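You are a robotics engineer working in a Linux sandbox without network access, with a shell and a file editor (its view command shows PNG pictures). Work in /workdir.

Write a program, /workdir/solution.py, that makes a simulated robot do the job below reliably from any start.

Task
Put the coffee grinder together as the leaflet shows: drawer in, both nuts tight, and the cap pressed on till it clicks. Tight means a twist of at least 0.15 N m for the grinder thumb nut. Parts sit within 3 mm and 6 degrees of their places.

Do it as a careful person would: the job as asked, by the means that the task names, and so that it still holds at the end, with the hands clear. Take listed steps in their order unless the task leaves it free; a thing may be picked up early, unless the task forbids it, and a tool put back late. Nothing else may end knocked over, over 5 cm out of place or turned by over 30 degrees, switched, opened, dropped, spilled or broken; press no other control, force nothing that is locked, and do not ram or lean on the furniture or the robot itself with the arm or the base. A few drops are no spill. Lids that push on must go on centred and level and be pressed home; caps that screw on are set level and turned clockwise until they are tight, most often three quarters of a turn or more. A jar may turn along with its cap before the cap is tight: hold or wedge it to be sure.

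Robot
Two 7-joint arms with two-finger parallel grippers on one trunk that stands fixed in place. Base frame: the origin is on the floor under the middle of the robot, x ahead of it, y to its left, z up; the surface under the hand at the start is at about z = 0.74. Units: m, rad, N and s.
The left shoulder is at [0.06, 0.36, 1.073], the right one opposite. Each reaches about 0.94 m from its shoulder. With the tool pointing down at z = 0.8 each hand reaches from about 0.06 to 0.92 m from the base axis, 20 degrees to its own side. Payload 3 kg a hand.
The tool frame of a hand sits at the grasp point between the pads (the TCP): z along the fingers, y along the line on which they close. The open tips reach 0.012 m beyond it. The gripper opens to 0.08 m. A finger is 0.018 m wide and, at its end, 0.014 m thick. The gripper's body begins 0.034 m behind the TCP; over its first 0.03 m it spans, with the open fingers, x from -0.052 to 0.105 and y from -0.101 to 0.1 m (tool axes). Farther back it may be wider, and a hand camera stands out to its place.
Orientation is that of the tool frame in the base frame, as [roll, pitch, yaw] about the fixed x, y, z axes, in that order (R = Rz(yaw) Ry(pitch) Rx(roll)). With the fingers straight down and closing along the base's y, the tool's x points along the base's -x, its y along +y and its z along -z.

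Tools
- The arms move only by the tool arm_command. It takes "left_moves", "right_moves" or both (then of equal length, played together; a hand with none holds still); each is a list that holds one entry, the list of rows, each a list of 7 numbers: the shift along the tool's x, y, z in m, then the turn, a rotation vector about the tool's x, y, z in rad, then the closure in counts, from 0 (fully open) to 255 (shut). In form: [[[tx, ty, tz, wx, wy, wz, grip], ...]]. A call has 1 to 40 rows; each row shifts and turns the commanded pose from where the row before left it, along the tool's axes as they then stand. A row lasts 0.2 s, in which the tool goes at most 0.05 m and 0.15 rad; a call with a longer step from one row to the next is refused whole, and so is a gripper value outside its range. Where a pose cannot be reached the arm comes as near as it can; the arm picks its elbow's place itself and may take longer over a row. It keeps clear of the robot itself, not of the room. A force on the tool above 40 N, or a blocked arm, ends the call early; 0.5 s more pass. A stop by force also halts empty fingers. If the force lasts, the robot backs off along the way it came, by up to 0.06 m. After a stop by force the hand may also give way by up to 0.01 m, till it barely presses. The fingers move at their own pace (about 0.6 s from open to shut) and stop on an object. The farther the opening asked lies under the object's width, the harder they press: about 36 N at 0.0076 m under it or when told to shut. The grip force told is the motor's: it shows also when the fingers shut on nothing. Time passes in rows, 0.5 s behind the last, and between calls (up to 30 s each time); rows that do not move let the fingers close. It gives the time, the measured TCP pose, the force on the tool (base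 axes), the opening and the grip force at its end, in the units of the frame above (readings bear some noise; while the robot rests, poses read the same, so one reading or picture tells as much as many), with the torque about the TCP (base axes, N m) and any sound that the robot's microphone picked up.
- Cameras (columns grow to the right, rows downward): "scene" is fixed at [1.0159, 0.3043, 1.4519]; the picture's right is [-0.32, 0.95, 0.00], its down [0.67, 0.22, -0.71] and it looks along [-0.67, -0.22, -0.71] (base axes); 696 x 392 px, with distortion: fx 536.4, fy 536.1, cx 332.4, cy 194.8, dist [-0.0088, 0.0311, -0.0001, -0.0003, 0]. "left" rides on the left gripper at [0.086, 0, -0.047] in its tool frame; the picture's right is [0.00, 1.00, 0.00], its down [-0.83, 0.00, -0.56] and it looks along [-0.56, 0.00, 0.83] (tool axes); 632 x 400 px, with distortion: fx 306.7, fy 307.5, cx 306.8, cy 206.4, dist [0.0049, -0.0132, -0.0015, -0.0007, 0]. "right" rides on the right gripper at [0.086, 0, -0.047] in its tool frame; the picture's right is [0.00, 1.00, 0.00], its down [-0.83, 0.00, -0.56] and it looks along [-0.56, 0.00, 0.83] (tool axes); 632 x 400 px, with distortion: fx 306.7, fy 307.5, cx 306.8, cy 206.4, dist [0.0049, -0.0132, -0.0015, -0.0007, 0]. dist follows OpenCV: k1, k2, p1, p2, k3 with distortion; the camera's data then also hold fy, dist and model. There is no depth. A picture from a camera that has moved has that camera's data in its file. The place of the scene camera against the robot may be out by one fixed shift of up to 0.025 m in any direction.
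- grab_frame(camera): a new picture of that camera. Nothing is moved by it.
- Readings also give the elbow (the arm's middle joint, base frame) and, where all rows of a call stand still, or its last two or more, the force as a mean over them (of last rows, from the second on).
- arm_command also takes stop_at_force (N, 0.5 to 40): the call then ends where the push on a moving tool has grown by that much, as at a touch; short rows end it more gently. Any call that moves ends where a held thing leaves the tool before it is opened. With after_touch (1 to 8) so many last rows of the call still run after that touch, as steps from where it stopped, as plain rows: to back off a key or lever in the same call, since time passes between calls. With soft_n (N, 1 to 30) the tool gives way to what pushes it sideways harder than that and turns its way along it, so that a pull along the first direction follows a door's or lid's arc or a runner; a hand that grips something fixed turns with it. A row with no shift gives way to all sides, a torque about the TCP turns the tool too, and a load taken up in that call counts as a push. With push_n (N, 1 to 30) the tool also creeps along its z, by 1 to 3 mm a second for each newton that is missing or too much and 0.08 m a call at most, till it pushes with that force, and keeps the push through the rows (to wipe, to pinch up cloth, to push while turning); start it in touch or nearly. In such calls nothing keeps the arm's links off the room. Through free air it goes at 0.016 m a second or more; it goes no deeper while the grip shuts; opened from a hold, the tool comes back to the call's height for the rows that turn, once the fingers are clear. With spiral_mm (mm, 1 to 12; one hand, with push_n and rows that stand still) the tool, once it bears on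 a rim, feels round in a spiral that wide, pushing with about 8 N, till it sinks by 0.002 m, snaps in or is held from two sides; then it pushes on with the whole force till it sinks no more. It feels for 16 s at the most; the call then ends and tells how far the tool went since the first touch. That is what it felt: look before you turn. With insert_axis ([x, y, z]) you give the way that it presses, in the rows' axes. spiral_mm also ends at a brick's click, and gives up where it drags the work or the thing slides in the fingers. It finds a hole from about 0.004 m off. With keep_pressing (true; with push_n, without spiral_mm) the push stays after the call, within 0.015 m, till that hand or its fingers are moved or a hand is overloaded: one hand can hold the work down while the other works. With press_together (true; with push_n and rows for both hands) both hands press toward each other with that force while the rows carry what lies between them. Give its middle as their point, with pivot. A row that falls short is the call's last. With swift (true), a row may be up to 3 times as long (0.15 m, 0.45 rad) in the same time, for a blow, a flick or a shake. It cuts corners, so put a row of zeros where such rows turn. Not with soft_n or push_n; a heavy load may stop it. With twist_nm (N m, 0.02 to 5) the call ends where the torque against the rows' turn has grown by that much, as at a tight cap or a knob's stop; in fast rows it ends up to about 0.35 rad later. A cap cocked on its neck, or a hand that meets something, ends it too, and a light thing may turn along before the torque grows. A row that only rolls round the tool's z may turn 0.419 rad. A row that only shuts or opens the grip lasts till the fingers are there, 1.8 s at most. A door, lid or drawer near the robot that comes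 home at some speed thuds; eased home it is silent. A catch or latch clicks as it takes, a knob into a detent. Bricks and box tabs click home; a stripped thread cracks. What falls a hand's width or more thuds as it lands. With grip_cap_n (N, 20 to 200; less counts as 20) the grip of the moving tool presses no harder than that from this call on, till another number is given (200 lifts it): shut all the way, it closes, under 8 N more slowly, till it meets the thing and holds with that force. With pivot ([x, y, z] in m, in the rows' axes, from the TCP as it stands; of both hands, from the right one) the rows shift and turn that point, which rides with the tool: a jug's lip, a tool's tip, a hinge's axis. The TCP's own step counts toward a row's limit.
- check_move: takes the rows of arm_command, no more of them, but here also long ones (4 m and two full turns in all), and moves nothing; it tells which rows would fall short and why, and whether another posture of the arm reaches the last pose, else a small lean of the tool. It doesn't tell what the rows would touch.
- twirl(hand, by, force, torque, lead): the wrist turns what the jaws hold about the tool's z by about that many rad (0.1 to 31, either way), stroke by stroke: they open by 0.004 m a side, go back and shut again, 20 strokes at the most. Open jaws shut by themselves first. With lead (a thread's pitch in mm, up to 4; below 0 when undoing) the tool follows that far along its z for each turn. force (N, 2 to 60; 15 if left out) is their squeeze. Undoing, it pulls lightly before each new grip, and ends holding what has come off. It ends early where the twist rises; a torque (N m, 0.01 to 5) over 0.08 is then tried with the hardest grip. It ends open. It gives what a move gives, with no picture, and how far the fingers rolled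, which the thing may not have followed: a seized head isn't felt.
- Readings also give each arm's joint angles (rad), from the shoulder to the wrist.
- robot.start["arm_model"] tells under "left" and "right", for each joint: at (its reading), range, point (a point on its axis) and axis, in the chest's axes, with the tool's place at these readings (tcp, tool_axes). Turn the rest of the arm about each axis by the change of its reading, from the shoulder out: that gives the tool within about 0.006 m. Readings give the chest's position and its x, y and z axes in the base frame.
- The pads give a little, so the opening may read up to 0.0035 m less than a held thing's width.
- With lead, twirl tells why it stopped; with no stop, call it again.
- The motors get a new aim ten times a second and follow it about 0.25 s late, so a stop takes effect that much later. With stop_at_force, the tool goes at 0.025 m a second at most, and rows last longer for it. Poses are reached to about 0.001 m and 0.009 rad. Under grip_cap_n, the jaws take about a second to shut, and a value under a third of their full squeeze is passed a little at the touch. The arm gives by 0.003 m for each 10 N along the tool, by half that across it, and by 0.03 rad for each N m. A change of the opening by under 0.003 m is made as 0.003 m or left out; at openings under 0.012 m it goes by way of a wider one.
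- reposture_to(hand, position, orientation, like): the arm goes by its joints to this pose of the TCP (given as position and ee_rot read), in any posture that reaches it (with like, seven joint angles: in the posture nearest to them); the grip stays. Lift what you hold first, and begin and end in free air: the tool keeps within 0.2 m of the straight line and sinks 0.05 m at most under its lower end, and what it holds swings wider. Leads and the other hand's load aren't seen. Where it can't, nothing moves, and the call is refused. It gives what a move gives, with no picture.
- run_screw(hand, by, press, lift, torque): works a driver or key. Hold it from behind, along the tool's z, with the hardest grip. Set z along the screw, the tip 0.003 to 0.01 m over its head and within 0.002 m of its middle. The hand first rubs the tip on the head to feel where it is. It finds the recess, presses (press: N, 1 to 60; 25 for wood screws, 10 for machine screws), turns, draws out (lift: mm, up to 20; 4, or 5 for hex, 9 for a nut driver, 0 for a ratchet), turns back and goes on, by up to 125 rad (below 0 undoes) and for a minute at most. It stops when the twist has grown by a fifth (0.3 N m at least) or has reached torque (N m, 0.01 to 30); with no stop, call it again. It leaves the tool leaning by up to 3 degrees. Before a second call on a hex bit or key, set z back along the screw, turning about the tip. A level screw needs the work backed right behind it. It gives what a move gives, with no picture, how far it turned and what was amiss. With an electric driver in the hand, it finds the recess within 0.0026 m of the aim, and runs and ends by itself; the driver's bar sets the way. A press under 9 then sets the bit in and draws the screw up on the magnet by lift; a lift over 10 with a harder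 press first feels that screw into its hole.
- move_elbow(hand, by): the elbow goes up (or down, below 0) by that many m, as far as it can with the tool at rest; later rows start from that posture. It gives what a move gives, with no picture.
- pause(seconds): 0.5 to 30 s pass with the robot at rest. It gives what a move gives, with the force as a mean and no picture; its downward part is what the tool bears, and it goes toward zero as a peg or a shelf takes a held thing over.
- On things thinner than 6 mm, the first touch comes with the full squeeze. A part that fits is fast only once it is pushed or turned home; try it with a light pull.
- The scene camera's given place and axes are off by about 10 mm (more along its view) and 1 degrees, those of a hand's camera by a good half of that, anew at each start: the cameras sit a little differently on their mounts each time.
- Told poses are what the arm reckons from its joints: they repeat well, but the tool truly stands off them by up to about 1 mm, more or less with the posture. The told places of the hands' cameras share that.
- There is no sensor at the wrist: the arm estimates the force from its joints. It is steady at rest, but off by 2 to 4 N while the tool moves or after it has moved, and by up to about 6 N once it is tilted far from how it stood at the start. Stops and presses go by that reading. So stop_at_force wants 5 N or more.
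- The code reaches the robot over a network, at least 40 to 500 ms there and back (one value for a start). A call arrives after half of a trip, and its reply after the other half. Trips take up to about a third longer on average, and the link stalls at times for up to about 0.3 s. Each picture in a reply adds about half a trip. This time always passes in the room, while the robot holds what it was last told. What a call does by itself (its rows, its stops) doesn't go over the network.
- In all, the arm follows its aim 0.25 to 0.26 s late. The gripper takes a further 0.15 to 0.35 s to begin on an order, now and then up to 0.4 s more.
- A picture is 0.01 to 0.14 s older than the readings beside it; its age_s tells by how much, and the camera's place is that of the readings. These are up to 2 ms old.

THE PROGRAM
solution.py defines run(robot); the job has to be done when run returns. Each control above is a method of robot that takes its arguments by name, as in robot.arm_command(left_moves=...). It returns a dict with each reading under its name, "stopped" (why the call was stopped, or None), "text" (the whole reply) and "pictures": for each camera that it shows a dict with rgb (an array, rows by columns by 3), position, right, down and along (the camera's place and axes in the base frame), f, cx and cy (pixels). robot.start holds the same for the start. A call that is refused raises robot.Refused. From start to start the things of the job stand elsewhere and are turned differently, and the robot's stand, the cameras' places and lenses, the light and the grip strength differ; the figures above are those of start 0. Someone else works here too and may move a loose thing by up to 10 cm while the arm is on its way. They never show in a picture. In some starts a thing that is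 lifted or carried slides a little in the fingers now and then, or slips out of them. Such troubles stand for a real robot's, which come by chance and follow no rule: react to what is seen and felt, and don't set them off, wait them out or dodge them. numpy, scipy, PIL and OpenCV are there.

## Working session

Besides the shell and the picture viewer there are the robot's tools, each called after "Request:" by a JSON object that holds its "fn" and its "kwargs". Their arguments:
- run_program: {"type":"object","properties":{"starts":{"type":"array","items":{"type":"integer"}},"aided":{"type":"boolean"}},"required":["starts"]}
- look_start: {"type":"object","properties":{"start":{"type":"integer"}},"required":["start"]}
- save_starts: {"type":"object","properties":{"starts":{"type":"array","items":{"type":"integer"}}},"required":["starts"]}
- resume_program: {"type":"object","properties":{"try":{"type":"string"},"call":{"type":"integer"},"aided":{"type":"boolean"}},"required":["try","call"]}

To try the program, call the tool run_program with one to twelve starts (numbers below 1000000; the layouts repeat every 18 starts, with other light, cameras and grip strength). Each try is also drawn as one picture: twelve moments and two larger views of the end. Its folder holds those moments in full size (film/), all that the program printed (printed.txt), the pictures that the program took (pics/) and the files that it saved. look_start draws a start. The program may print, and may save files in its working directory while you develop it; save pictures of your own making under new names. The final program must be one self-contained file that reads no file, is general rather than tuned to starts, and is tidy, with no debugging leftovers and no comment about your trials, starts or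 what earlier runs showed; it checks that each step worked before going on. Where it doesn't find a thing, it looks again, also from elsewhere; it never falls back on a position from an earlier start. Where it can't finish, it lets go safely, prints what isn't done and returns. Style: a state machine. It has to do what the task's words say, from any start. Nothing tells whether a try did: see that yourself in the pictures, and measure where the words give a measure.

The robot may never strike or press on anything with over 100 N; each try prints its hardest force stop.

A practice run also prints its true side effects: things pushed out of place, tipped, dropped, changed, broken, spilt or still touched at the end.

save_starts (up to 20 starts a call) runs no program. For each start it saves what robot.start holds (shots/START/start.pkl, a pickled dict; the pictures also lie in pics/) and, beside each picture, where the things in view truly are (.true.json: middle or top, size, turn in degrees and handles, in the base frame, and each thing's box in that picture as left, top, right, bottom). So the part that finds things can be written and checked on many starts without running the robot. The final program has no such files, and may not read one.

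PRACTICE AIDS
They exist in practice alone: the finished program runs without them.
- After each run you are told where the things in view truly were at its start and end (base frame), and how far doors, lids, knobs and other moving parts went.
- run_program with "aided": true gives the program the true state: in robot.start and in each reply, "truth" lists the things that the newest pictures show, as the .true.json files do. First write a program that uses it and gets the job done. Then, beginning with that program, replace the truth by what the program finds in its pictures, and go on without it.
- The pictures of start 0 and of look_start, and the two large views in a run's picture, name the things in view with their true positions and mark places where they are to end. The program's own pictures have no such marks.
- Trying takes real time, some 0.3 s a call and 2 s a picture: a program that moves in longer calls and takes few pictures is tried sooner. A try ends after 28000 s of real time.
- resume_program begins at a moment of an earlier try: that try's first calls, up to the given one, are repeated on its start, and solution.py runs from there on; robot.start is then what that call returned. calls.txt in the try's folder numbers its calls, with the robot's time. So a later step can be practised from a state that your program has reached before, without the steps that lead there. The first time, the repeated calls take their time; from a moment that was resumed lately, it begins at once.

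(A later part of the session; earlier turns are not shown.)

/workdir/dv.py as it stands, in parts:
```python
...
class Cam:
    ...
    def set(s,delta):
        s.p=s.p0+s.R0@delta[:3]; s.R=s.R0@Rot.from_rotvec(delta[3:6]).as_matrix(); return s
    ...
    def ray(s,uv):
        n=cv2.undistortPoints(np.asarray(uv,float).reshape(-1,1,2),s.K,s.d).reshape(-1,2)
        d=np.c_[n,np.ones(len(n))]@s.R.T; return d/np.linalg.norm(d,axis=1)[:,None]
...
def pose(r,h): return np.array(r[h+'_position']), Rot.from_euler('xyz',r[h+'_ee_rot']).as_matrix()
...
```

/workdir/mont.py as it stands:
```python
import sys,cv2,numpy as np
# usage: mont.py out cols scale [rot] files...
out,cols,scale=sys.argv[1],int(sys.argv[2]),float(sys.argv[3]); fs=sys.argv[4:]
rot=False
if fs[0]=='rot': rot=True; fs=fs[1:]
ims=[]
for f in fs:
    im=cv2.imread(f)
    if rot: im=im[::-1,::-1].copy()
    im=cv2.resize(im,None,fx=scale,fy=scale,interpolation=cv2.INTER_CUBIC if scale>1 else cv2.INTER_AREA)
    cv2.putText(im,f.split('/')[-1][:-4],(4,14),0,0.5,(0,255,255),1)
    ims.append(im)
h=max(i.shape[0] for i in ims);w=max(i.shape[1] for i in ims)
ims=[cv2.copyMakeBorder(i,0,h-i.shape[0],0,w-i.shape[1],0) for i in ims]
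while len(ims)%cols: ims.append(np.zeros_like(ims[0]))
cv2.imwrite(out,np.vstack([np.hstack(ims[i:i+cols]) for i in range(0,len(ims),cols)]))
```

View /workdir/v/a.png

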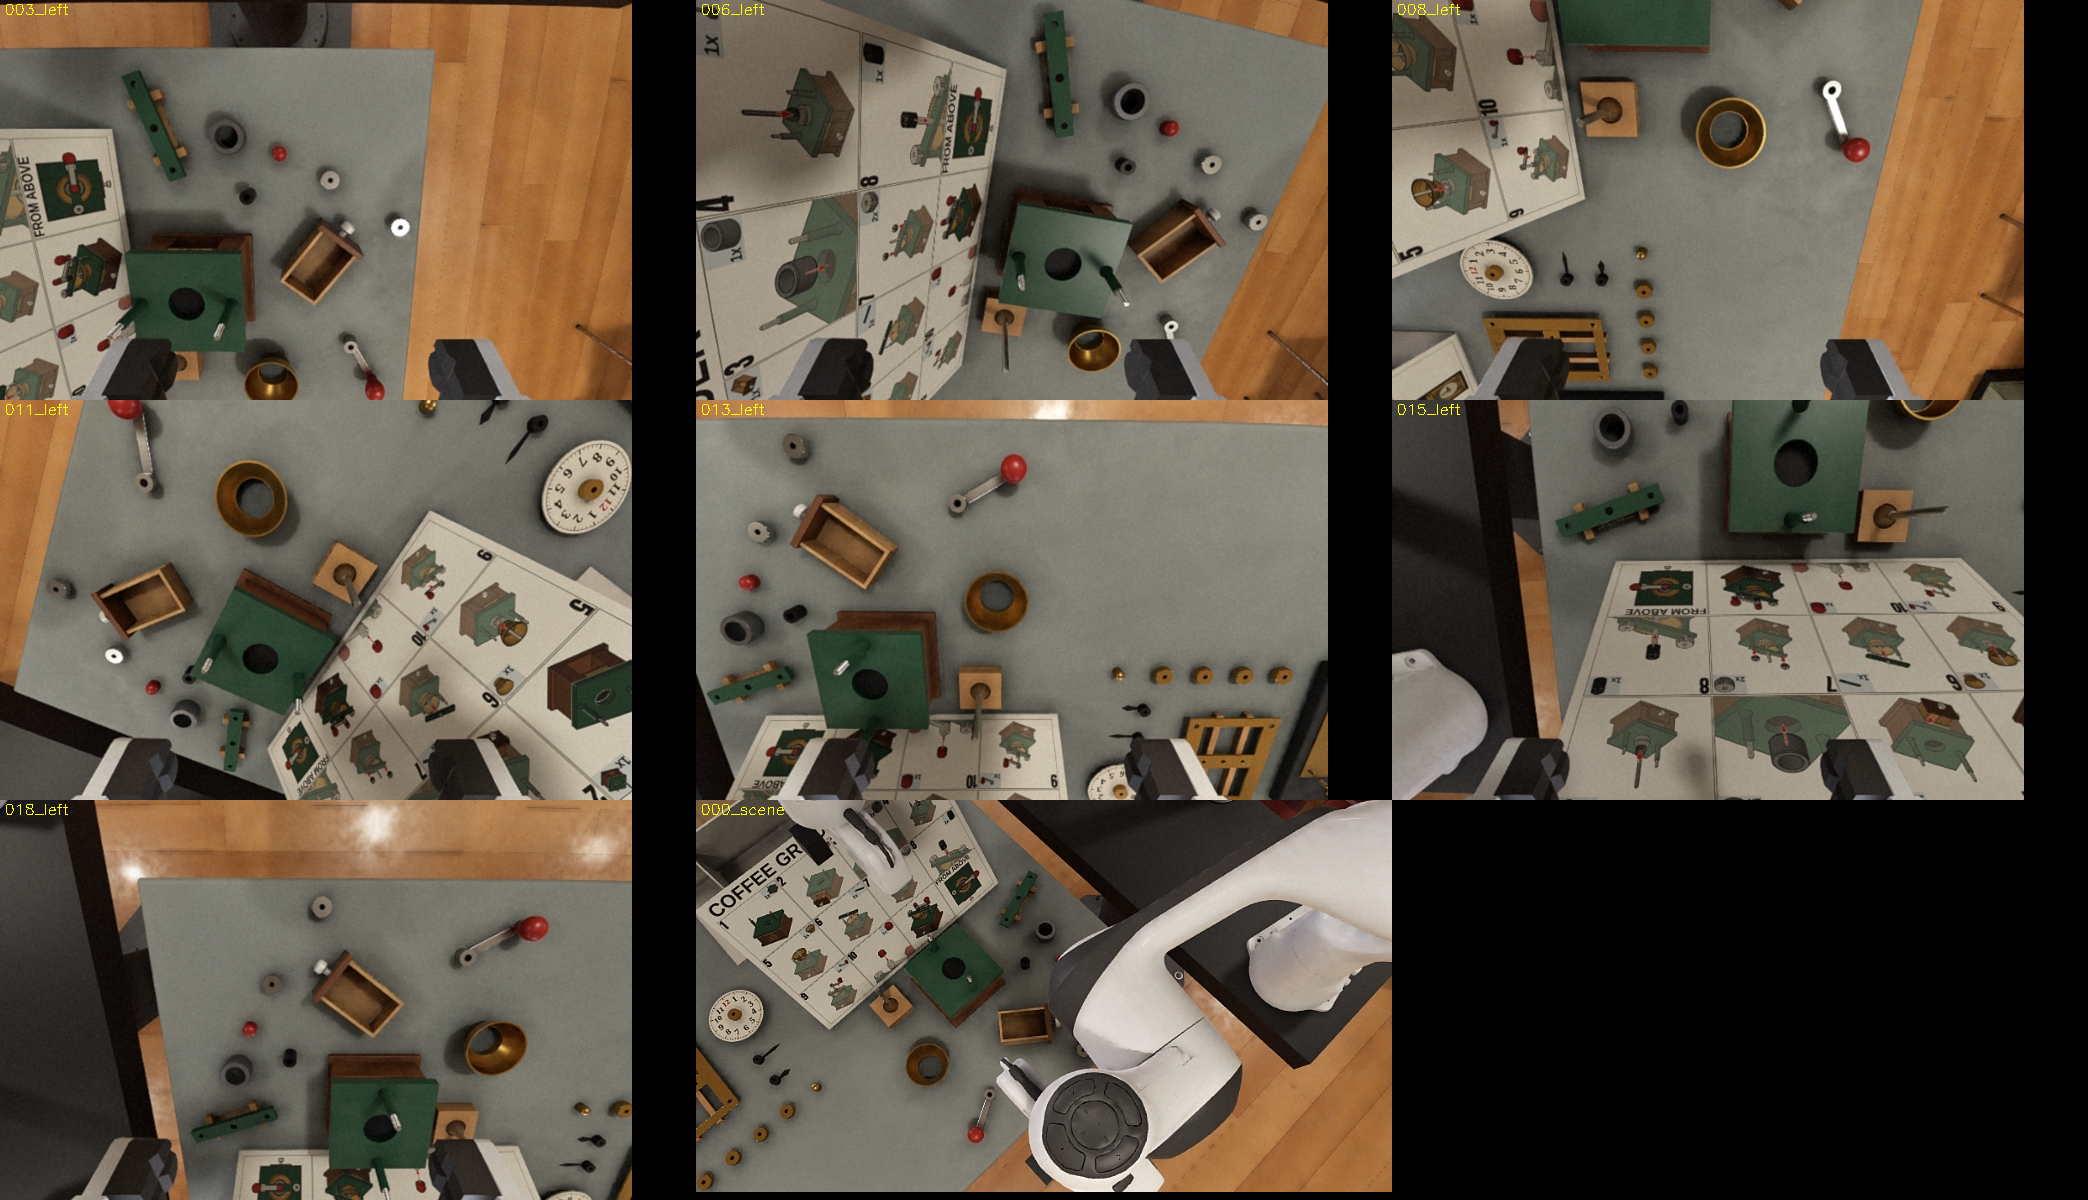

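```bash
cd /workdir && cat > lay.py <<'E'
import json,numpy as np,cv2,pickle
def truth(s):
    seen={}
    for ss in (s%18,s%18+18):
      for c in ['scene','left','right']:
        for t in json.load(open(f'shots/{ss}/pics/000_{c}.true.json'))['things']:
            if not any(n==t['name'] and np.hypot(*(np.array(k[:2])-t['centre'][:2]))<0.01 for n,k in seen): seen[(t['name'],tuple(t['centre']))]=t
    return list(seen.values())
if __name__=='__main__':
    ims=[]; S=450
    col={'grinder case':(0,120,0),'grounds drawer':(30,90,160),'grinding ring':(90,90,90),'grinder spindle':(255,0,0),'brass hopper':(0,170,220),'green bridge':(0,200,0),'black spacer':(0,0,0),'grinder crank':(200,0,200),'grinder thumb nut':(200,150,0),'red dome cap':(0,0,255)}
    for s in range(18):
        im=np.full((int(.8*S),int(.85*S),3),255,np.uint8)
        f=lambda p:(int((.3-p[1])*S),int((.98-p[0])*S))
        for t in truth(s):
            a=np.radians(t['yaw']);R=np.array([[np.cos(a),-np.sin(a)],[np.sin(a),np.cos(a)]]);c=np.array(t['centre'][:2]);h=np.array(t['size'][:2])/2
            P=[f(c+R@(h*k)) for k in ([1,1],[1,-1],[-1,-1],[-1,1])]
            cv2.polylines(im,[np.array(P)],True,col.get(t['name'],(190,190,190)),2 if t['name'] in col else 1)
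            if t['name'] in('grinder case','grounds drawer'): cv2.line(im,f(c),f(c+R@[0,-.09 if 'case' in t['name'] else -.06]),col[t['name']],2)
        for sy in (.36,-.36): cv2.circle(im,f((.06,sy)),int(.8*S),(220,220,255),1)
        cv2.putText(im,str(s),(5,20),0,.7,(0,0,0),2); cv2.rectangle(im,(0,0),(im.shape[1]-1,im.shape[0]-1),0); ims.append(im)
    cv2.imwrite('v/a.png',np.vstack([np.hstack(ims[i:i+5]+[ims[0]*0]*(5-len(ims[i:i+5]))) for i in range(0,18,5)]))
E
python3 lay.py; python3 - <<'E'
import pickle,numpy as np
np.set_printoptions(precision=4,suppress=True,linewidth=160)
d=pickle.load(open('/workdir/shots/0/start.pkl','rb'))
print(d.keys()); print(d['arm_model'])
for s in range(0,36,3):
    d=pickle.load(open(f'/workdir/shots/{s}/start.pkl','rb')); print(s,d['chest position'],d['left_position'],d['right_position'],d['left_ee_rot'],d['left_joint angles'])
E
```

```text
dict_keys(['stopped', 'text', 't', 'left_position', 'left_ee_rot', 'left_wrist_force', 'left_moment', 'left_finger_gap', 'left_grip_force', 'left_joint angles', 'left_elbow', 'right_position', 'right_ee_rot', 'right_wrist_force', 'right_moment', 'right_finger_gap', 'right_grip_force', 'right_joint angles', 'right_elbow', 'chest position', 'chest axes', 'pictures', 'arm_model'])
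{'left': {'at': [0.09704, 0.13125, 0.07697, 1.85843, -0.01152, 1.15314, 0.17802], 'range': [[-2.86234, 2.86234], [-1.72788, 1.72788], [-2.86234, 2.86234], [0.10472, 3.03687], [-2.86234, 2.86234], [-0.57596, 3.12414], [-3.64774, 2.07694]], 'point': [[0.06, 0.36, 0.0], [0.06, 0.36, 0.0], [0.1012, 0.356, 0.3133], [0.1817, 0.3418, 0.3025], [0.5602, 0.2747, 0.2218], [0.5602, 0.2747, 0.2218], [0.6467, 0.2592, 0.1147]], 'axis': [[0.0, 0.0, -1.0], [0.0969, 0.9953, 0.0], [-0.1303, 0.0127, -0.9914], [0.1725, 0.985, -0.0101], [-0.8992, 0.1616, 0.4065], [0.1771, 0.9842, 0.0004], [0.0009, -0.0006, 1.0]], 'slides': [False, False, False, False, False, False, False], 'tcp': [0.6466, 0.2592, 0.0147], 'tool_axes': [[-1.0, -0.0001, 0.0009], [-0.0001, 1.0, 0.0006], [-0.0009, 0.0006, -1.0]]}, 'right': {'at': [0.16371, -0.19059, 0.11572, 2.35777, 0.02618, 0.97337, 0.2625], 'range': [[-2.86234, 2.86234], [-1.72788, 1.72788], [-2.86234, 2.86234], [0.10472, 3.03687], [-2.86234, 2.86234], [-0.57596, 3.12414], [-3.64774, 2.07694]], 'point': [[0.06, -0.36, 0.0], [0.06, -0.36, 0.0], [0.001, -0.3698, 0.3103], [0.0788, -0.3472, 0.3258], [0.4296, -0.2507, 0.1779], [0.4296, -0.2507, 0.1779], [0.5146, -0.2279, 0.0709]], 'axis': [[0.0, 0.0, 1.0], [-0.163, 0.9866, 0.0], [-0.1868, -0.0309, 0.9819], [-0.2738, 0.9615, -0.0219], [0.7984, 0.2146, -0.5626], [-0.2597, 0.9657, -0.0002], [-0.0001, -0.0002, -1.0]], 'slides': [False, False, False, False, False, False, False], 'tcp': [0.5146, -0.2279, -0.0291], 'tool_axes': [[-1.0, -0.0001, 0.0001], [-0.0001, 1.0, -0.0002], [-0.0001, -0.0002, -1.0]]}}
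0 [-0.0, -0.0, 1.0728] [0.6469, 0.2592, 1.0877] [0.5145, -0.2279, 1.0438] [-3.141, -0.002, -3.141] [0.098, 0.131, 0.077, 1.859, -0.012, 1.154, 0.178]
3 [0.0, -0.0001, 1.073] [0.5672, 0.1542, 1.0953] [0.5425, -0.316, 1.1029] [-3.142, 0.0, 3.142] [0.298, -0.019, 0.086, 2.028, 0.002, 1.133, 0.384]
6 [-0.0001, 0.0001, 1.0728] [0.5554, 0.1267, 1.0334] [0.5328, -0.2887, 1.1163] [3.142, 0.0, 3.142] [0.365, 0.038, 0.077, 2.124, -0.003, 0.979, 0.442]
9 [-0.0001, -0.0002, 1.0729] [0.5875, 0.2739, 1.0294] [0.6542, -0.1843, 1.1209] [-3.142, 0.0, 3.142] [0.115, 0.005, 0.047, 2.175, 0.0, 0.962, 0.161]
12 [-0.0, 0.0, 1.0729] [0.4963, 0.2551, 1.0626] [0.5564, -0.2045, 1.0751] [3.141, 0.0, 3.141] [0.117, -0.288, 0.113, 2.405, 0.038, 1.023, 0.204]
15 [-0.0002, -0.0, 1.0729] [0.4778, 0.2773, 1.0889] [0.582, -0.2026, 1.0459] [-3.141, 0.0, -3.141] [0.075, -0.387, 0.112, 2.426, 0.047, 1.1, 0.155]
18 [-0.0002, 0.0, 1.073] [0.6062, 0.3072, 1.0298] [0.6222, -0.2432, 1.1157] [3.142, 0.0, -3.141] [0.096, 0.045, 0.0, 2.124, 0.0, 0.972, 0.096]
21 [0.0001, -0.0001, 1.073] [0.6403, 0.171, 1.0252] [0.5518, -0.3047, 1.0957] [-3.14, 0.0, 3.141] [0.229, 0.229, 0.091, 1.894, -0.023, 1.021, 0.33]
24 [0.0001, -0.0, 1.0728] [0.6584, 0.1555, 1.0436] [0.5224, -0.3949, 1.1164] [-3.14, 0.0, 3.14] [0.23, 0.278, 0.108, 1.775, -0.033, 1.091, 0.349]
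27 [0.0001, -0.0, 1.0731] [0.555, 0.2915, 1.0125] [0.5417, -0.1197, 1.1198] [3.14, -0.002, 3.14] [0.094, -0.072, 0.044, 2.313, 0.002, 0.901, 0.134]
30 [0.0001, -0.0001, 1.0727] [0.5681, 0.3319, 1.1089] [0.5931, -0.1361, 1.0515] [-3.142, 0.0, -3.141] [-0.01, -0.143, 0.063, 2.133, 0.01, 1.152, 0.049]
33 [-0.0, -0.0, 1.0729] [0.5924, 0.3276, 1.0202] [0.5143, -0.2158, 1.0095] [3.141, 0.0, -3.142] [0.065, 0.014, -0.005, 2.19, 0.0, 0.937, 0.059]
```

View /workdir/v/a.png

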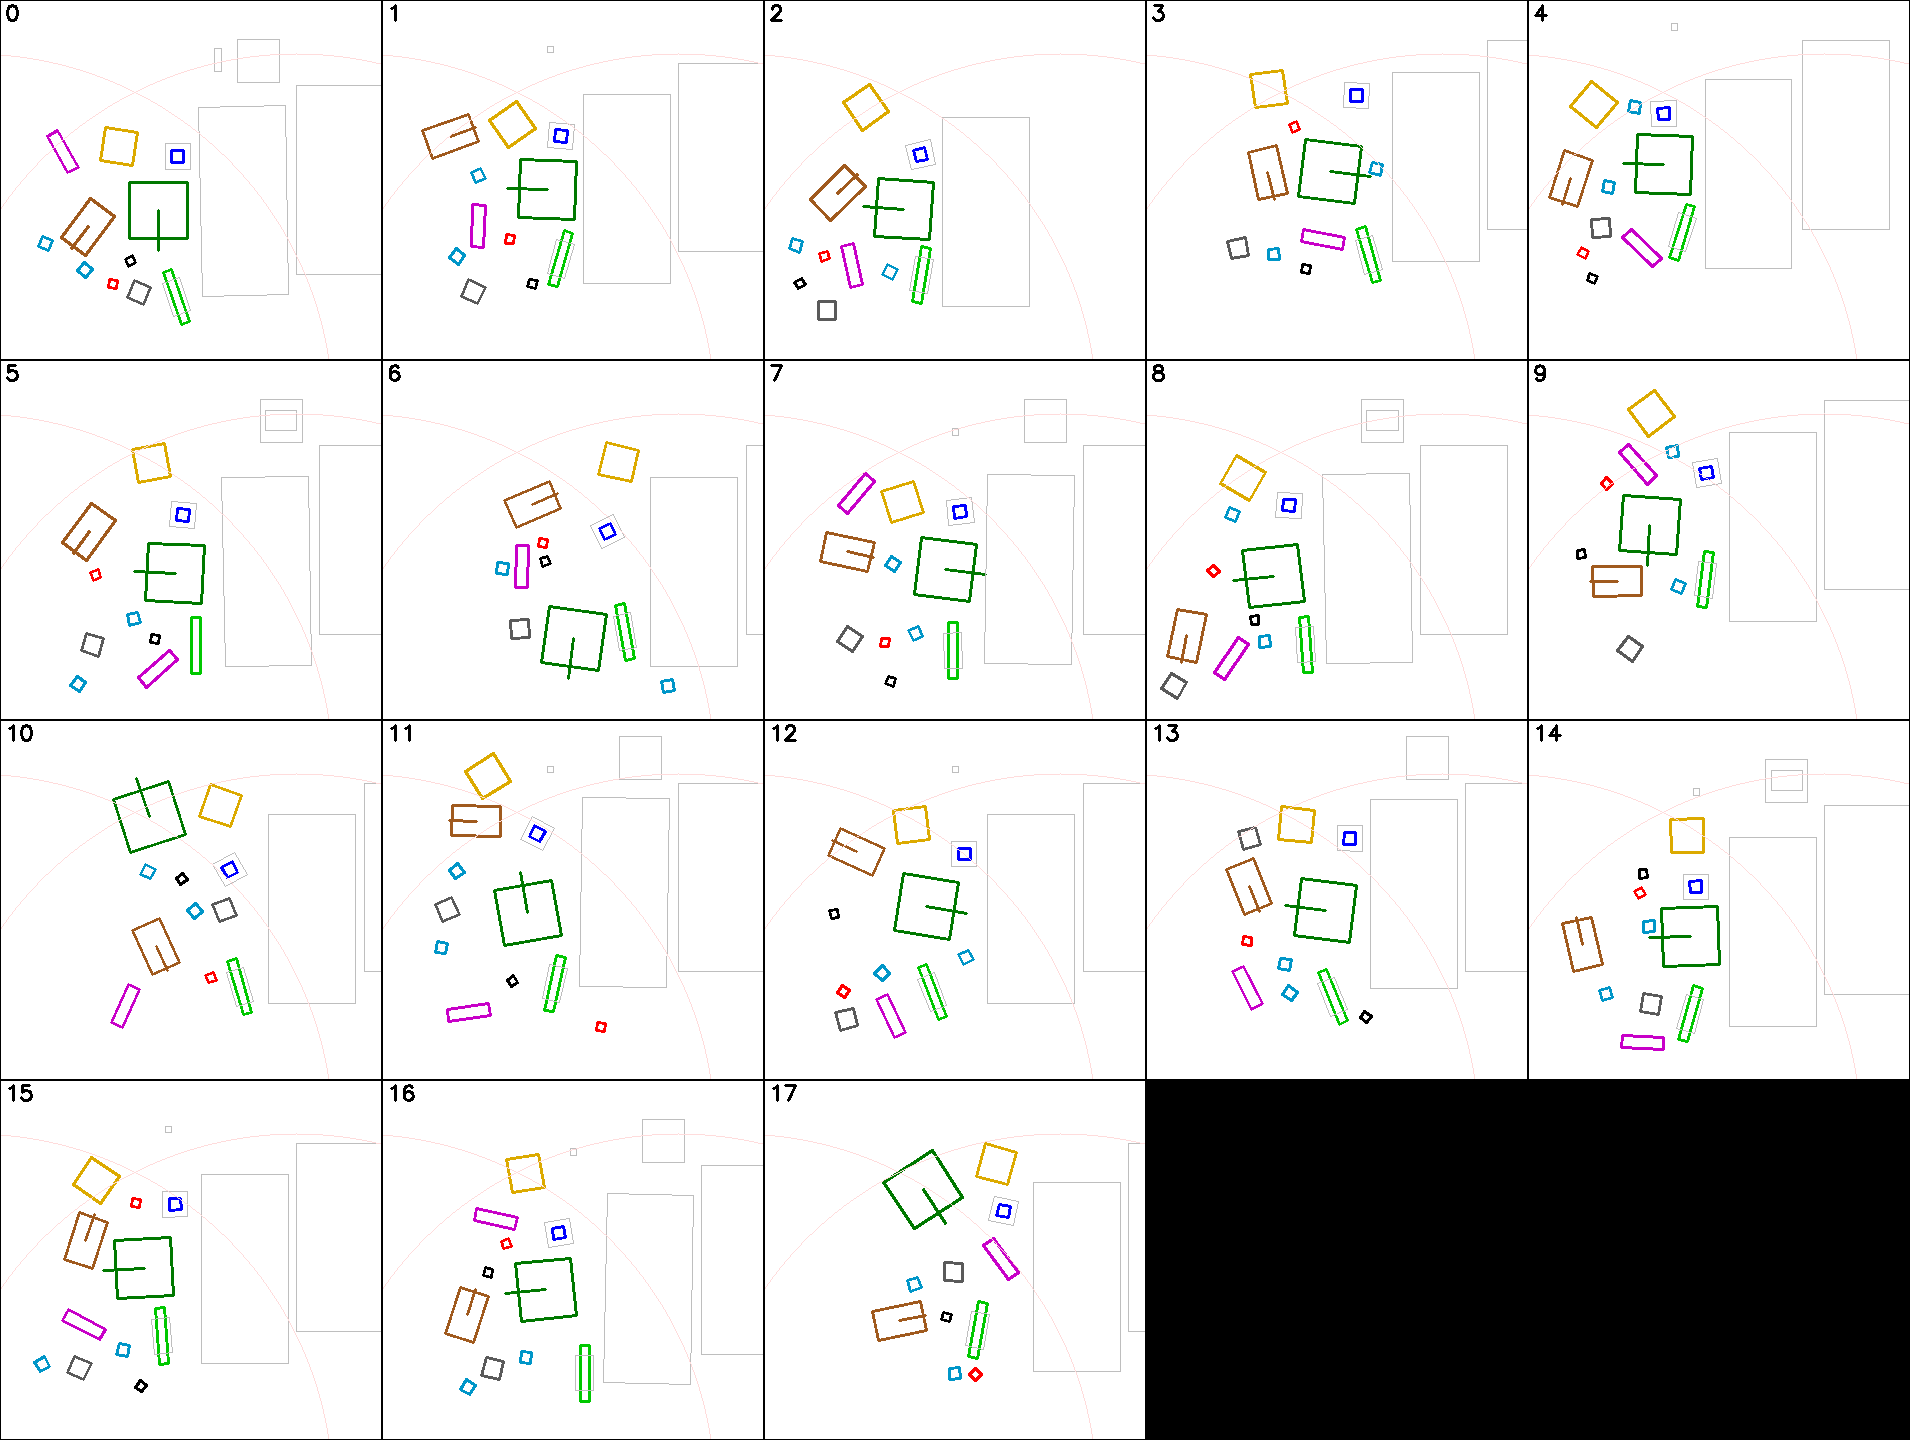

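```bash
cd /workdir && python3 mont.py v/a.png 4 0.75 $(for s in 36 37 38 39 40 41 42 43 44 45 46 47; do ls runs/008_start$s/pics/*_left.png | sed -n 3p; done)
```

```text
(no output)
```

View /workdir/v/a.png

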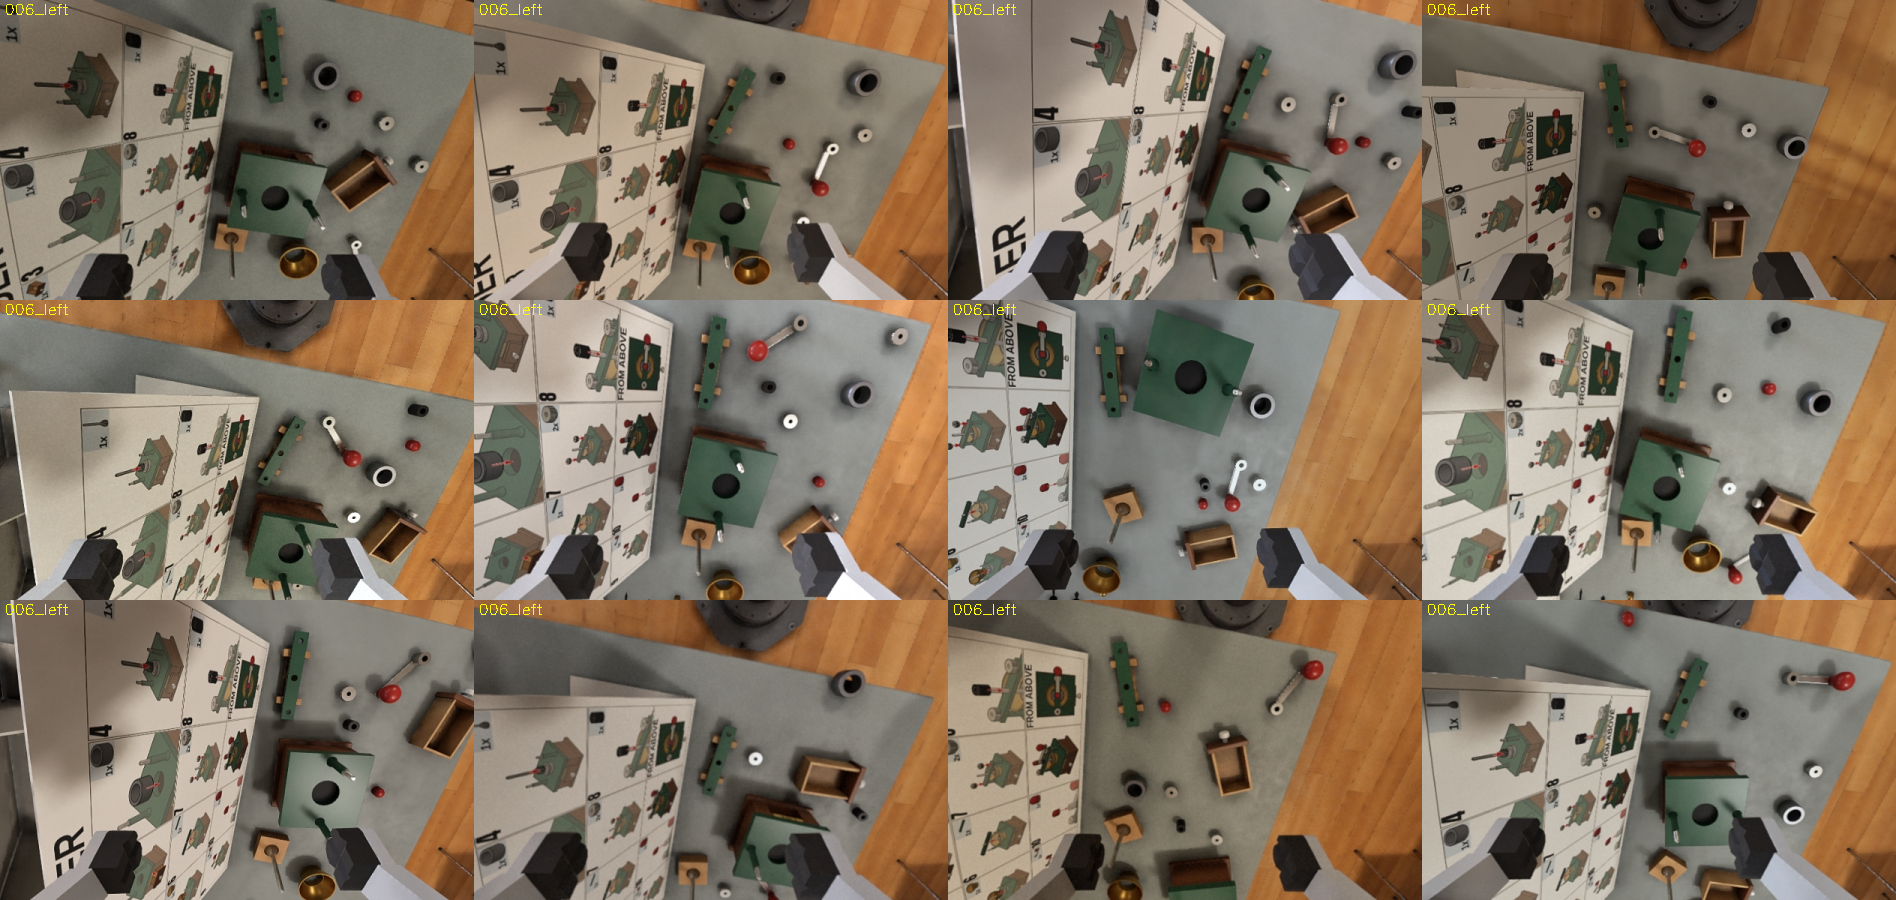

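```bash
cd /workdir && python3 - <<'E'
from dv import *
np.set_printoptions(precision=3,suppress=True,linewidth=160)
for s in range(0,36,2):
    d=pickle.load(open(f'shots/{s}/start.pkl','rb'))
    o=[]
    for h in('left','right'):
        p,R=pose(d,h); c=d['pictures'][h]
        o.append(f"{R.T@(np.array(c['position'])-p)} {R.T@np.array(c['along'])} f{c['f']:.0f} {c['rgb'].shape[:2]} {c['cx']:.0f},{c['cy']:.0f}")
    print(s,*o)
print({k:v for k,v in c.items() if k!='rgb'})
E
```

```text
0 [ 0.085 -0.001 -0.047] [-0.563  0.002  0.827] f307 (400, 632) 307,206 [ 0.086  0.    -0.047] [-0.562  0.001  0.827] f307 (400, 632) 307,206
2 [ 0.086 -0.001 -0.048] [-0.563  0.001  0.827] f307 (400, 632) 307,206 [ 0.086  0.    -0.047] [-0.562 -0.     0.827] f307 (400, 632) 307,206
4 [ 0.085 -0.    -0.047] [-0.561 -0.001  0.828] f307 (400, 632) 307,206 [ 0.086  0.    -0.046] [-0.562 -0.002  0.827] f307 (400, 632) 307,206
6 [ 0.087 -0.    -0.047] [-0.563  0.     0.827] f307 (400, 632) 307,206 [ 0.085  0.    -0.046] [-0.562  0.001  0.827] f307 (400, 632) 307,206
8 [ 0.085  0.    -0.048] [-0.563 -0.     0.826] f307 (400, 632) 307,206 [ 0.086 -0.    -0.047] [-0.564  0.001  0.826] f307 (400, 632) 307,206
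10 [ 0.086  0.001 -0.048] [-0.563  0.     0.826] f307 (400, 632) 307,206 [ 0.086 -0.    -0.047] [-0.563 -0.     0.827] f307 (400, 632) 307,206
12 [ 0.086  0.001 -0.047] [-0.562 -0.001  0.827] f307 (400, 632) 307,206 [ 0.086 -0.    -0.047] [-0.562 -0.001  0.827] f307 (400, 632) 307,206
14 [ 0.086 -0.001 -0.047] [-0.561  0.002  0.828] f307 (400, 632) 307,206 [ 0.086  0.    -0.047] [-0.562  0.002  0.827] f307 (400, 632) 307,206
16 [ 0.086 -0.    -0.047] [-0.562 -0.002  0.827] f307 (400, 632) 307,206 [ 0.085 -0.    -0.047] [-0.563 -0.     0.826] f307 (400, 632) 307,206
18 [ 0.087 -0.    -0.048] [-0.563 -0.001  0.827] f307 (400, 632) 307,206 [ 0.085  0.    -0.046] [-0.562 -0.001  0.827] f307 (400, 632) 307,206
20 [ 0.086 -0.    -0.047] [-0.563  0.     0.826] f307 (400, 632) 307,206 [ 0.086  0.    -0.047] [-0.563  0.001  0.826] f307 (400, 632) 307,206
22 [ 0.086  0.    -0.048] [-0.562  0.001  0.827] f307 (400, 632) 307,206 [ 0.086 -0.    -0.047] [-0.563  0.002  0.827] f307 (400, 632) 307,206
24 [ 0.086  0.001 -0.048] [-0.563  0.002  0.827] f307 (400, 632) 307,206 [ 0.086 -0.    -0.047] [-0.563  0.001  0.827] f307 (400, 632) 307,206
26 [ 0.086  0.001 -0.047] [-0.561  0.001  0.828] f307 (400, 632) 307,206 [ 0.086 -0.    -0.047] [-0.563  0.001  0.827] f307 (400, 632) 307,206
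28 [ 0.086 -0.    -0.048] [-0.562 -0.001  0.827] f307 (400, 632) 307,206 [ 0.085  0.    -0.046] [-0.561 -0.001  0.828] f307 (400, 632) 307,206
30 [ 0.086 -0.    -0.048] [-0.562 -0.001  0.827] f307 (400, 632) 307,206 [ 0.086  0.    -0.047] [-0.562 -0.002  0.827] f307 (400, 632) 307,206
32 [ 0.086  0.    -0.047] [-0.562 -0.001  0.827] f307 (400, 632) 307,206 [ 0.086 -0.001 -0.047] [-0.562 -0.001  0.827] f307 (400, 632) 307,206
34 [ 0.086 -0.001 -0.047] [-0.562  0.001  0.827] f307 (400, 632) 307,206 [ 0.086  0.    -0.047] [-0.562  0.     0.827] f307 (400, 632) 307,206
{'position': array([ 0.471, -0.217,  1.072]), 'right': array([0.001, 1.   , 0.   ]), 'down': array([ 0.827, -0.001,  0.562]), 'along': array([ 0.562, -0.   , -0.827]), 'f': 306.7, 'cx': 306.8, 'cy': 206.4, 'fy': 307.5, 'dist': array([ 0.005, -0.013, -0.002, -0.001,  0.   ]), 'model': 'radial', 'age_s': 0.095}
```

```bash
cd /workdir && python3 - <<'E'
from dv import *
np.set_printoptions(precision=5,suppress=True,linewidth=160)
for s in (36,41):
  for l in pickle.load(open(f'runs/008_start{s}/log.pkl','rb')):
    p,R=pose(l['r'],'left'); c=l['pic']
    print(c['position'],c['along'],R.T@(np.array(c['position'])-p),R.T@np.array(c['along']),R.T@np.array(c['right']),l['r']['left_position'],l['r']['left_ee_rot'])
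print(c['dist'],c['f'],l['r']['text'])
E
cat runs/008_start41/pics/006_left.json
```

```text
[0.3295 0.0802 1.1245] [ 0.2425 -0.0008 -0.9701] [ 0.08626 -0.00022 -0.04711] [-0.56127 -0.00008  0.82757] [0.001   1.      0.00092] [0.3943, 0.0803, 1.0506] [3.142, -0.351, 3.14]
[ 0.36   -0.1504  1.1173] [ 0.3247  0.0625 -0.9438] [ 0.08657 -0.00002 -0.04731] [-0.56132 -0.00097  0.82765] [0.00028 0.99997 0.00129] [0.4304, -0.1375, 1.0494] [3.135, -0.259, -2.965]
[0.599  0.0001 1.1102] [ 0.4065 -0.0021 -0.9137] [ 0.08688 -0.00015 -0.0468 ] [-0.56351 -0.00143  0.82617] [0.00102 1.00001 0.00235] [0.6761, 0.0003, 1.0486] [-3.14, -0.18, -3.14]
[ 0.6986 -0.0008  1.1127] [-0.352  -0.2072 -0.9128] [ 0.08521 -0.00074 -0.04787] [-0.56358  0.00111  0.82608] [0.00255 0.99998 0.00036] [0.6336, -0.039, 1.0505] [3.136, -0.178, 0.518]
[0.659  0.1408 1.1176] [-0.0008 -0.3328 -0.943 ] [ 0.08595 -0.00065 -0.04716] [-0.56321 -0.00055  0.82632] [0.00035 1.00001 0.00098] [0.6598, 0.0698, 1.05] [-3.14, -0.259, 1.574]
[ 0.4182 -0.1216  1.1238] [ 0.0012 -0.242  -0.9703] [ 0.08538 -0.00179 -0.04759] [-0.56418 -0.00137  0.82568] [-0.00068  1.00001  0.00113] [0.4204, -0.1851, 1.0495] [3.14, -0.355, 1.576]
[0.4194 0.1998 1.1164] [-0.0003 -0.3335 -0.9427] [ 0.08544 -0.00076 -0.0479 ] [-0.56051  0.00079  0.82809] [ 0.00104  1.      -0.00022] [0.42, 0.1292, 1.0485] [-3.141, -0.255, 1.569]
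[0.3305 0.0792 1.1236] [ 0.2459  0.0012 -0.9692] [ 0.08585 -0.00117 -0.04729] [-0.5625   0.00032  0.82668] [-0.00115  1.      -0.00121] [0.395, 0.0805, 1.0498] [3.141, -0.349, -3.14]
[ 0.3596 -0.1507  1.1183] [ 0.324   0.0561 -0.9444] [ 0.0864  -0.00075 -0.0475 ] [-0.56386 -0.00334  0.82587] [-0.00181  0.99992  0.00279] [0.4294, -0.1376, 1.0499] [3.138, -0.264, -2.969]
[ 0.5994 -0.0005  1.1116] [ 0.4162 -0.0021 -0.9093] [ 0.0858  -0.00068 -0.04622] [-0.56321  0.00318  0.82634] [ 0.00054  1.      -0.00347] [0.6762, -0.0002, 1.0516] [-3.136, -0.169, 3.14]
[ 0.7003 -0.0008  1.1112] [-0.3534 -0.2044 -0.9128] [ 0.08603  0.00035 -0.04717] [-0.56177  0.00129  0.82722] [0.00302 0.99993 0.00042] [0.6338, -0.0385, 1.0497] [3.141, -0.176, 0.52]
[0.6596 0.1393 1.1182] [-0.0038 -0.3252 -0.9457] [ 0.08516  0.00055 -0.04808] [-0.56151 -0.00004  0.82754] [-0.0031   1.00001 -0.00205] [0.6591, 0.0697, 1.0495] [-3.135, -0.265, 1.576]
[ 0.4195 -0.1203  1.1233] [ 0.0038 -0.2509 -0.9681] [ 0.08519 -0.00027 -0.04781] [-0.56352 -0.0017   0.82621] [-0.00124  1.00001  0.00115] [0.4201, -0.1843, 1.0495] [3.135, -0.345, 1.571]
[0.4197 0.199  1.1182] [-0.0002 -0.329  -0.9444] [ 0.08465  0.00023 -0.04799] [-0.55907 -0.0006   0.8292 ] [0.00002 1.      0.00072] [0.4195, 0.1294, 1.0502] [-3.142, -0.258, 1.571]
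[ 0.0049 -0.0132 -0.0015 -0.0007  0.    ] 306.7 t: 23.6
left_position: [0.4195, 0.1294, 1.0502]
left_ee_rot: [-3.142, -0.258, 1.571]
left_wrist_force: [0.1, -1.1, 0.1]
left_moment: [0.01, -0.11, -0.14]
left_finger_gap: 0.0799
left_grip_force: 0.1
left_joint angles: [0.3, -0.265, 0.333, 2.382, -0.134, 1.164, -0.892]
left_elbow: [0.045, 0.336, 1.3979]
right_position: [0.3505, -0.6199, 1.1993]
right_ee_rot: [3.14, -0.002, 2.541]
right_wrist_force: [1.4, -1.3, -1.3]
right_moment: [0.14, 0.12, -0.08]
right_finger_gap: 0.0799
right_grip_force: 0.0
right_joint angles: [-0.309, -0.572, -0.326, 2.264, -0.175, 1.428, 0.04]
right_elbow: [-0.0479, -0.353, 1.3809]
left joints allow a turn about the tool's z of: [2.793, -3.84]
chest position: [0.0003, -0.0003, 1.0729]
chest axes: [[1.0, 0.0001, -0.0001], [-0.0001, 1.0, 0.0003], [0.0001, -0.0003, 1.0]]
{"position": [0.3596, -0.1507, 1.1183], "right": [-0.1698, 0.9854, 0.0003], "down": [0.9307, 0.1602, 0.3288], "along": [0.324, 0.0561, -0.9444], "f": 306.7, "cx": 306.8, "cy": 206.4, "fy": 307.5, "dist": [0.0049, -0.0132, -0.0015, -0.0007, 0], "model": "radial", "age_s": 0.035}
```

```bash
cd /workdir && python3 - <<'E'
from dv import *
np.set_printoptions(precision=2,suppress=True,linewidth=160)
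A=[]
for f in ['runs/004_start0/log.pkl','runs/006_start0/log.pkl']:
  for l in pickle.load(open(f,'rb')):
    if 'r' not in l: print(l.keys()); continue
    p,R=pose(l['r'],'left'); c=l['pic']
    print(1e3*R.T@(np.array(c['position'])-p),1e3*R.T@np.array(c['along']),1e3*R.T@np.array(c['right']),l['r']['t'],c['age_s'])
for s in range(36,48):
  for l in pickle.load(open(f'runs/008_start{s}/log.pkl','rb')):
    p,R=pose(l['r'],'left'); c=l['pic']
    A.append(np.r_[1e3*R.T@(np.array(c['position'])-p),1e3*R.T@np.array(c['along']),1e3*R.T@np.array(c['right'])])
A=np.array(A).reshape(12,7,9); print(A.mean(0)); print(A.std(0)); print(A.mean((0,1)))
E
cat runs/006_start0/solution.py | sed -n '/^def run/,$p'
```

```text
[ 85.3   -0.28 -47.6 ] [-561.6    -1.31  827.4 ] [  -1.39 1000.      0.79] 5.1 0.122
[ 85.    -0.27 -47.3 ] [-561.3    -0.25  827.6 ] [  -1.49 1000.     -0.71] 6.7 0.108
[ 85.37   0.2  -47.6 ] [-561.63   -0.34  827.45] [   2.51 1000.      2.08] 10.0 0.113
[ 85.35   0.41 -47.4 ] [-561.67   -1.87  827.4 ] [ -2.94 999.95   0.29] 12.2 0.118
[ 86.04   0.33 -47.6 ] [-561.72    1.61  827.3 ] [   2.94 1000.05    0.11] 15.6 0.106
[ 86.89  -0.22 -47.2 ] [-563.39   -0.65  826.2 ] [  2.02 999.97   2.19] 17.9 0.101
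[ 85.17  -0.39 -47.53] [-561.16   -0.99  827.63] [  -2.68 1000.     -0.68] 23.5 0.1
[ 84.93   0.34 -47.5 ] [-561.48    0.94  827.51] [  1.47 999.98  -0.31] 27.4 0.11
[ 86.33   0.95 -47.33] [-562.2    -1.96  826.98] [ -0.11 999.97   2.41] 31.9 0.099
[ 84.78  -0.49 -47.3 ] [-562.02    0.21  827.1 ] [  0.7  999.91   0.21] 37.3 0.109
[ 85.2    0.7  -47.53] [-561.61    0.04  827.39] [ -0.01 999.96  -0.01] 41.9 0.108
[ 85.46   0.53 -47.36] [-562.47    0.19  826.82] [   0.19 1000.01    0.01] 47.7 0.093
[ 86.14   0.47 -47.26] [-563.11    0.44  826.26] [  0.28 999.96  -0.41] 51.8 0.12
[ 85.1    0.38 -47.36] [-563.11    0.22  826.46] [   1.28 1000.09    0.6 ] 56.2 0.122
[ 84.62   0.43 -47.15] [-561.92    0.69  827.22] [  0.21 999.94  -0.71] 61.6 0.109
[ 85.71   0.79 -47.27] [-561.22    0.85  827.73] [   2.53 1000.      0.7 ] 4.5 0.104
[ 85.72   0.85 -47.32] [-561.63    0.26  827.41] [   0.98 1000.      0.52] 6.8 0.115
[ 85.72   0.85 -47.32] [-561.63    0.16  827.41] [   0.98 1000.      0.52] 9.0 0.109
[ 85.58   0.65 -47.28] [-561.63    0.16  827.41] [   0.98 1000.      0.52] 13.4 0.092
[ 85.58   0.85 -47.28] [-561.54    0.16  827.46] [   1.06 1000.      0.57] 15.5 0.113
[ 85.72   1.05 -47.32] [-561.63    0.46  827.41] [   1.04 1000.      0.21] 17.7 0.091
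[ 85.67   0.85 -47.23] [-561.63    0.16  827.41] [   1.06 1000.      0.57] 20.7 0.094
[ 85.63   0.65 -47.37] [-561.54   -0.34  827.46] [   0.89 1000.      1.06] 25.8 0.094
[ 85.58   0.55 -47.28] [-561.54   -0.44  827.46] [   0.84 1000.      1.14] 27.3 0.094
[ 85.58   0.55 -47.28] [-561.54   -0.34  827.46] [   0.84 1000.      1.14] 28.9 0.113
[ 85.58   0.55 -47.28] [-561.54   -0.34  827.46] [   0.84 1000.      1.14] 30.5 0.096
[ 85.89   0.66 -46.81] [-561.07    0.43  827.71] [   1.77 1000.01    0.73] 33.3 0.092
[ 85.26   0.52 -47.32] [-560.92   -0.81  827.89] [   0.13 1000.      1.03] 36.0 0.106
[ 84.92   0.99 -46.68] [-562.21   -1.15  827.02] [  -0.93 1000.      0.82] 40.6 0.114
[ 85.31  -0.04 -47.04] [-562.43   -2.05  826.78] [ -2.08 999.95   1.02] 42.7 0.092
[[  85.65   -0.01  -47.47 -562.37    0.    826.89   -0.02 1000.01    0.  ]
 [  85.81    0.09  -47.27 -562.59   -1.86  826.72   -0.52  999.99    1.9 ]
 [  85.72    0.04  -47.01 -563.34    1.6   826.23    0.9  1000.01   -1.32]
 [  85.87   -0.14  -47.33 -562.12    0.81  827.06    1.7  1000.      0.16]
 [  85.94    0.3   -47.51 -561.73   -0.29  827.34   -1.28 1000.01   -0.53]
 [  85.54   -0.35  -47.42 -563.03   -1.01  826.47   -1.18 1000.01    0.44]
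 [  85.65   -0.03  -47.65 -560.74    0.75  828.01    0.66 1000.01   -0.46]]
[[0.43 0.75 0.2  1.07 1.12 0.74 1.09 0.01 0.94]
 [0.5  0.62 0.28 0.97 1.7  0.69 0.96 0.03 1.63]
 [0.56 0.59 0.5  1.51 2.1  1.04 1.74 0.01 2.07]
 [0.51 0.67 0.31 1.17 1.53 0.78 1.84 0.04 1.33]
 [0.59 0.52 0.3  1.33 1.15 0.89 1.21 0.02 1.2 ]
 [0.6  0.55 0.45 0.97 1.64 0.66 0.88 0.01 1.63]
 [0.71 0.41 0.4  1.05 1.29 0.72 0.77 0.01 1.22]]
[  85.74   -0.01  -47.38 -562.27   -0.    826.96    0.04 1000.01    0.03]
def run(robot):
    x=X(robot)
    log=[]
    def look(h,p,R,tag):
        x.go(h,p,R)
        r=x.grab(h)
        log.append(dict(tag=tag,pic=r['pictures'][h],r={k:v for k,v in x.r.items() if k!='pictures'}))
    def grab(h,tag):
        r=x.grab(h)
        log.append(dict(tag=tag,pic=r['pictures'][h],r={k:v for k,v in x.r.items() if k!='pictures'}))
    G=np.array([0.5,-0.15,1.12])
    x.go('right',G,down(0))
    p,R=cam_pose(G+[0,0.33,0.03],G+[0,0,0.05],[0,0,1])
    look('left',p,R,'g')
    for yaw in (0.785,1.57):
        x.go('right',G,down(yaw)); grab('left','g')
    for yaw in (-0.785,-1.57):
        x.go('right',G,down(yaw)); grab('left','g')
    x.g['right']=255
    x.go('right',G,down(-1.57)@Rot.from_rotvec([0.6,0,0]).as_matrix()@np.eye(3)); grab('left','g')
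    x.go('right',G,Rot.from_rotvec([1.2,0,0]).as_matrix()@down(-1.57)); grab('left','g')
    x.g['right']=0
    x.go('right',[0.4,-0.5,1.2],down(0))
    for g in (100,180,230,255):
        x.r=robot.arm_command(left_moves=[[[0,0,0,0,0,0,g]]]); print(g,x.r['left_finger_gap'],x.r['left_grip_force'],x.r['t']); grab('left','f')
    x.g['left']=0
    for c,t in [([0.66,0.16,0.93],[0.6,-0.06,0.80]),([0.5,0.2,0.92],[0.52,-0.05,0.81]),([0.32,0.08,0.92],[0.5,-0.05,0.8]),([0.28,-0.03,0.90],[0.48,-0.05,0.78])]:
        p,R=cam_pose(np.array(c),t,[0,0,1])
        print(robot.check_move(left_moves=[rows_to(*pose(x.r,'left'),p,R,0,4,7)])['text'])
        look('left',p,R,'side')
    pickle.dump(log,open('log.pkl','wb'))
```

```bash
cd /workdir && cat > t_ba.py <<'E'
from dv import *
import time
np.set_printoptions(precision=2,suppress=True,linewidth=160)
sift=cv2.SIFT_create(2500,contrastThreshold=0.015,enable_precise_upscale=True)
mask=np.full((400,632),255,np.uint8); mask[290:,:260]=0; mask[290:,380:]=0
bf=cv2.BFMatcher()
CP=np.array([0.0857,0,-0.0474]); CR=np.array([[0,1,0],[-0.82696,0,-0.56227],[-0.56227,0,0.82696]]).T
for s in range(36,48):
    L=pickle.load(open(f'runs/008_start{s}/log.pkl','rb'))
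    F=[sift.detectAndCompute(cv2.cvtColor(l['pic']['rgb'],cv2.COLOR_RGB2GRAY),mask) for l in L]
    M=[]
    for i in range(7):
      for j in range(i):
        m=[a for a,b in bf.knnMatch(F[i][1],F[j][1],k=2) if a.distance<0.7*b.distance]
        if len(m)<8: continue
        M.append((i,j,np.array([F[i][0][x.queryIdx].pt for x in m]),np.array([F[j][0][x.trainIdx].pt for x in m])))
    out=[]
    for mode in (0,1,2):
        cams=[Cam(l['pic']) for l in L]
        for c,l in zip(cams,L):
            p,R=pose(l['r'],'left'); a=mode/2
            c.p0=(1-a)*c.p0+a*(p+R@CP); U,_,V=np.linalg.svd((1-a)*c.R0+a*R@CR); c.R0=U@V
        def res(x):
            for c in cams: c.set(x)
            o=[]
            for i,j,a,b in M:
                ra,rb=cams[i].ray(a),cams[j].ray(b); t=cams[j].p-cams[i].p; t/=np.linalg.norm(t)
                na,nb=np.cross(t,ra),np.cross(t,rb)
                o.append(307*(na*rb).sum(1)/np.sqrt((na**2).sum(1)+(nb**2).sum(1)))
            return np.concatenate(o)
        x=np.zeros(6)
        for sc in (5,2,0.5): x=least_squares(res,x,loss='cauchy',f_scale=sc,x_scale=0.001).x
        r=res(x); out.append(f'{np.median(abs(r)):.3f}')
        if mode==0: out.append(str(x*1e3))
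    print(s,len(r),*out)
E
python3 t_ba.py
```

```text
36 953 3.841 [ 0.53 -5.54  1.15 11.46  5.45 -3.1 ] 3.803 3.853
37 1108 2.807 [ 1.91  5.17 -7.2  -0.05 -2.54 -0.57] 2.838 2.774
38 1024 7.694 [ -4.47   5.8    9.28  12.64   3.05 -10.83] 7.761 7.665
39 556 2.553 [-0.6  -3.39  7.76  1.65  5.53  4.71] 2.552 2.632
40 704 3.017 [ 5.95 -1.33  4.02 -3.29 -2.34  5.77] 3.095 3.125
41 1061 5.754 [2.89 0.44 4.93 0.77 7.49 3.3 ] 5.746 5.644
42 508 10.982 [ 4.16  2.79 -4.39  2.73  7.62  3.53] 10.798 10.824
43 967 2.610 [-2.18 -0.86 -2.36 -5.22 -1.67  6.76] 2.694 2.727
44 759 3.944 [-2.25  4.22 -1.83 10.47  8.62  7.82] 3.986 3.607
45 1016 1.297 [ 7.46  3.38  7.81 -1.17 -0.26 -3.45] 1.320 1.307
46 615 2.176 [-4.75 -3.21 -9.49 -2.22 -4.38 -6.23] 2.039 2.412
47 1074 2.859 [ 6.05  5.52  3.68 -5.8   4.57  4.25] 2.791 2.997
```

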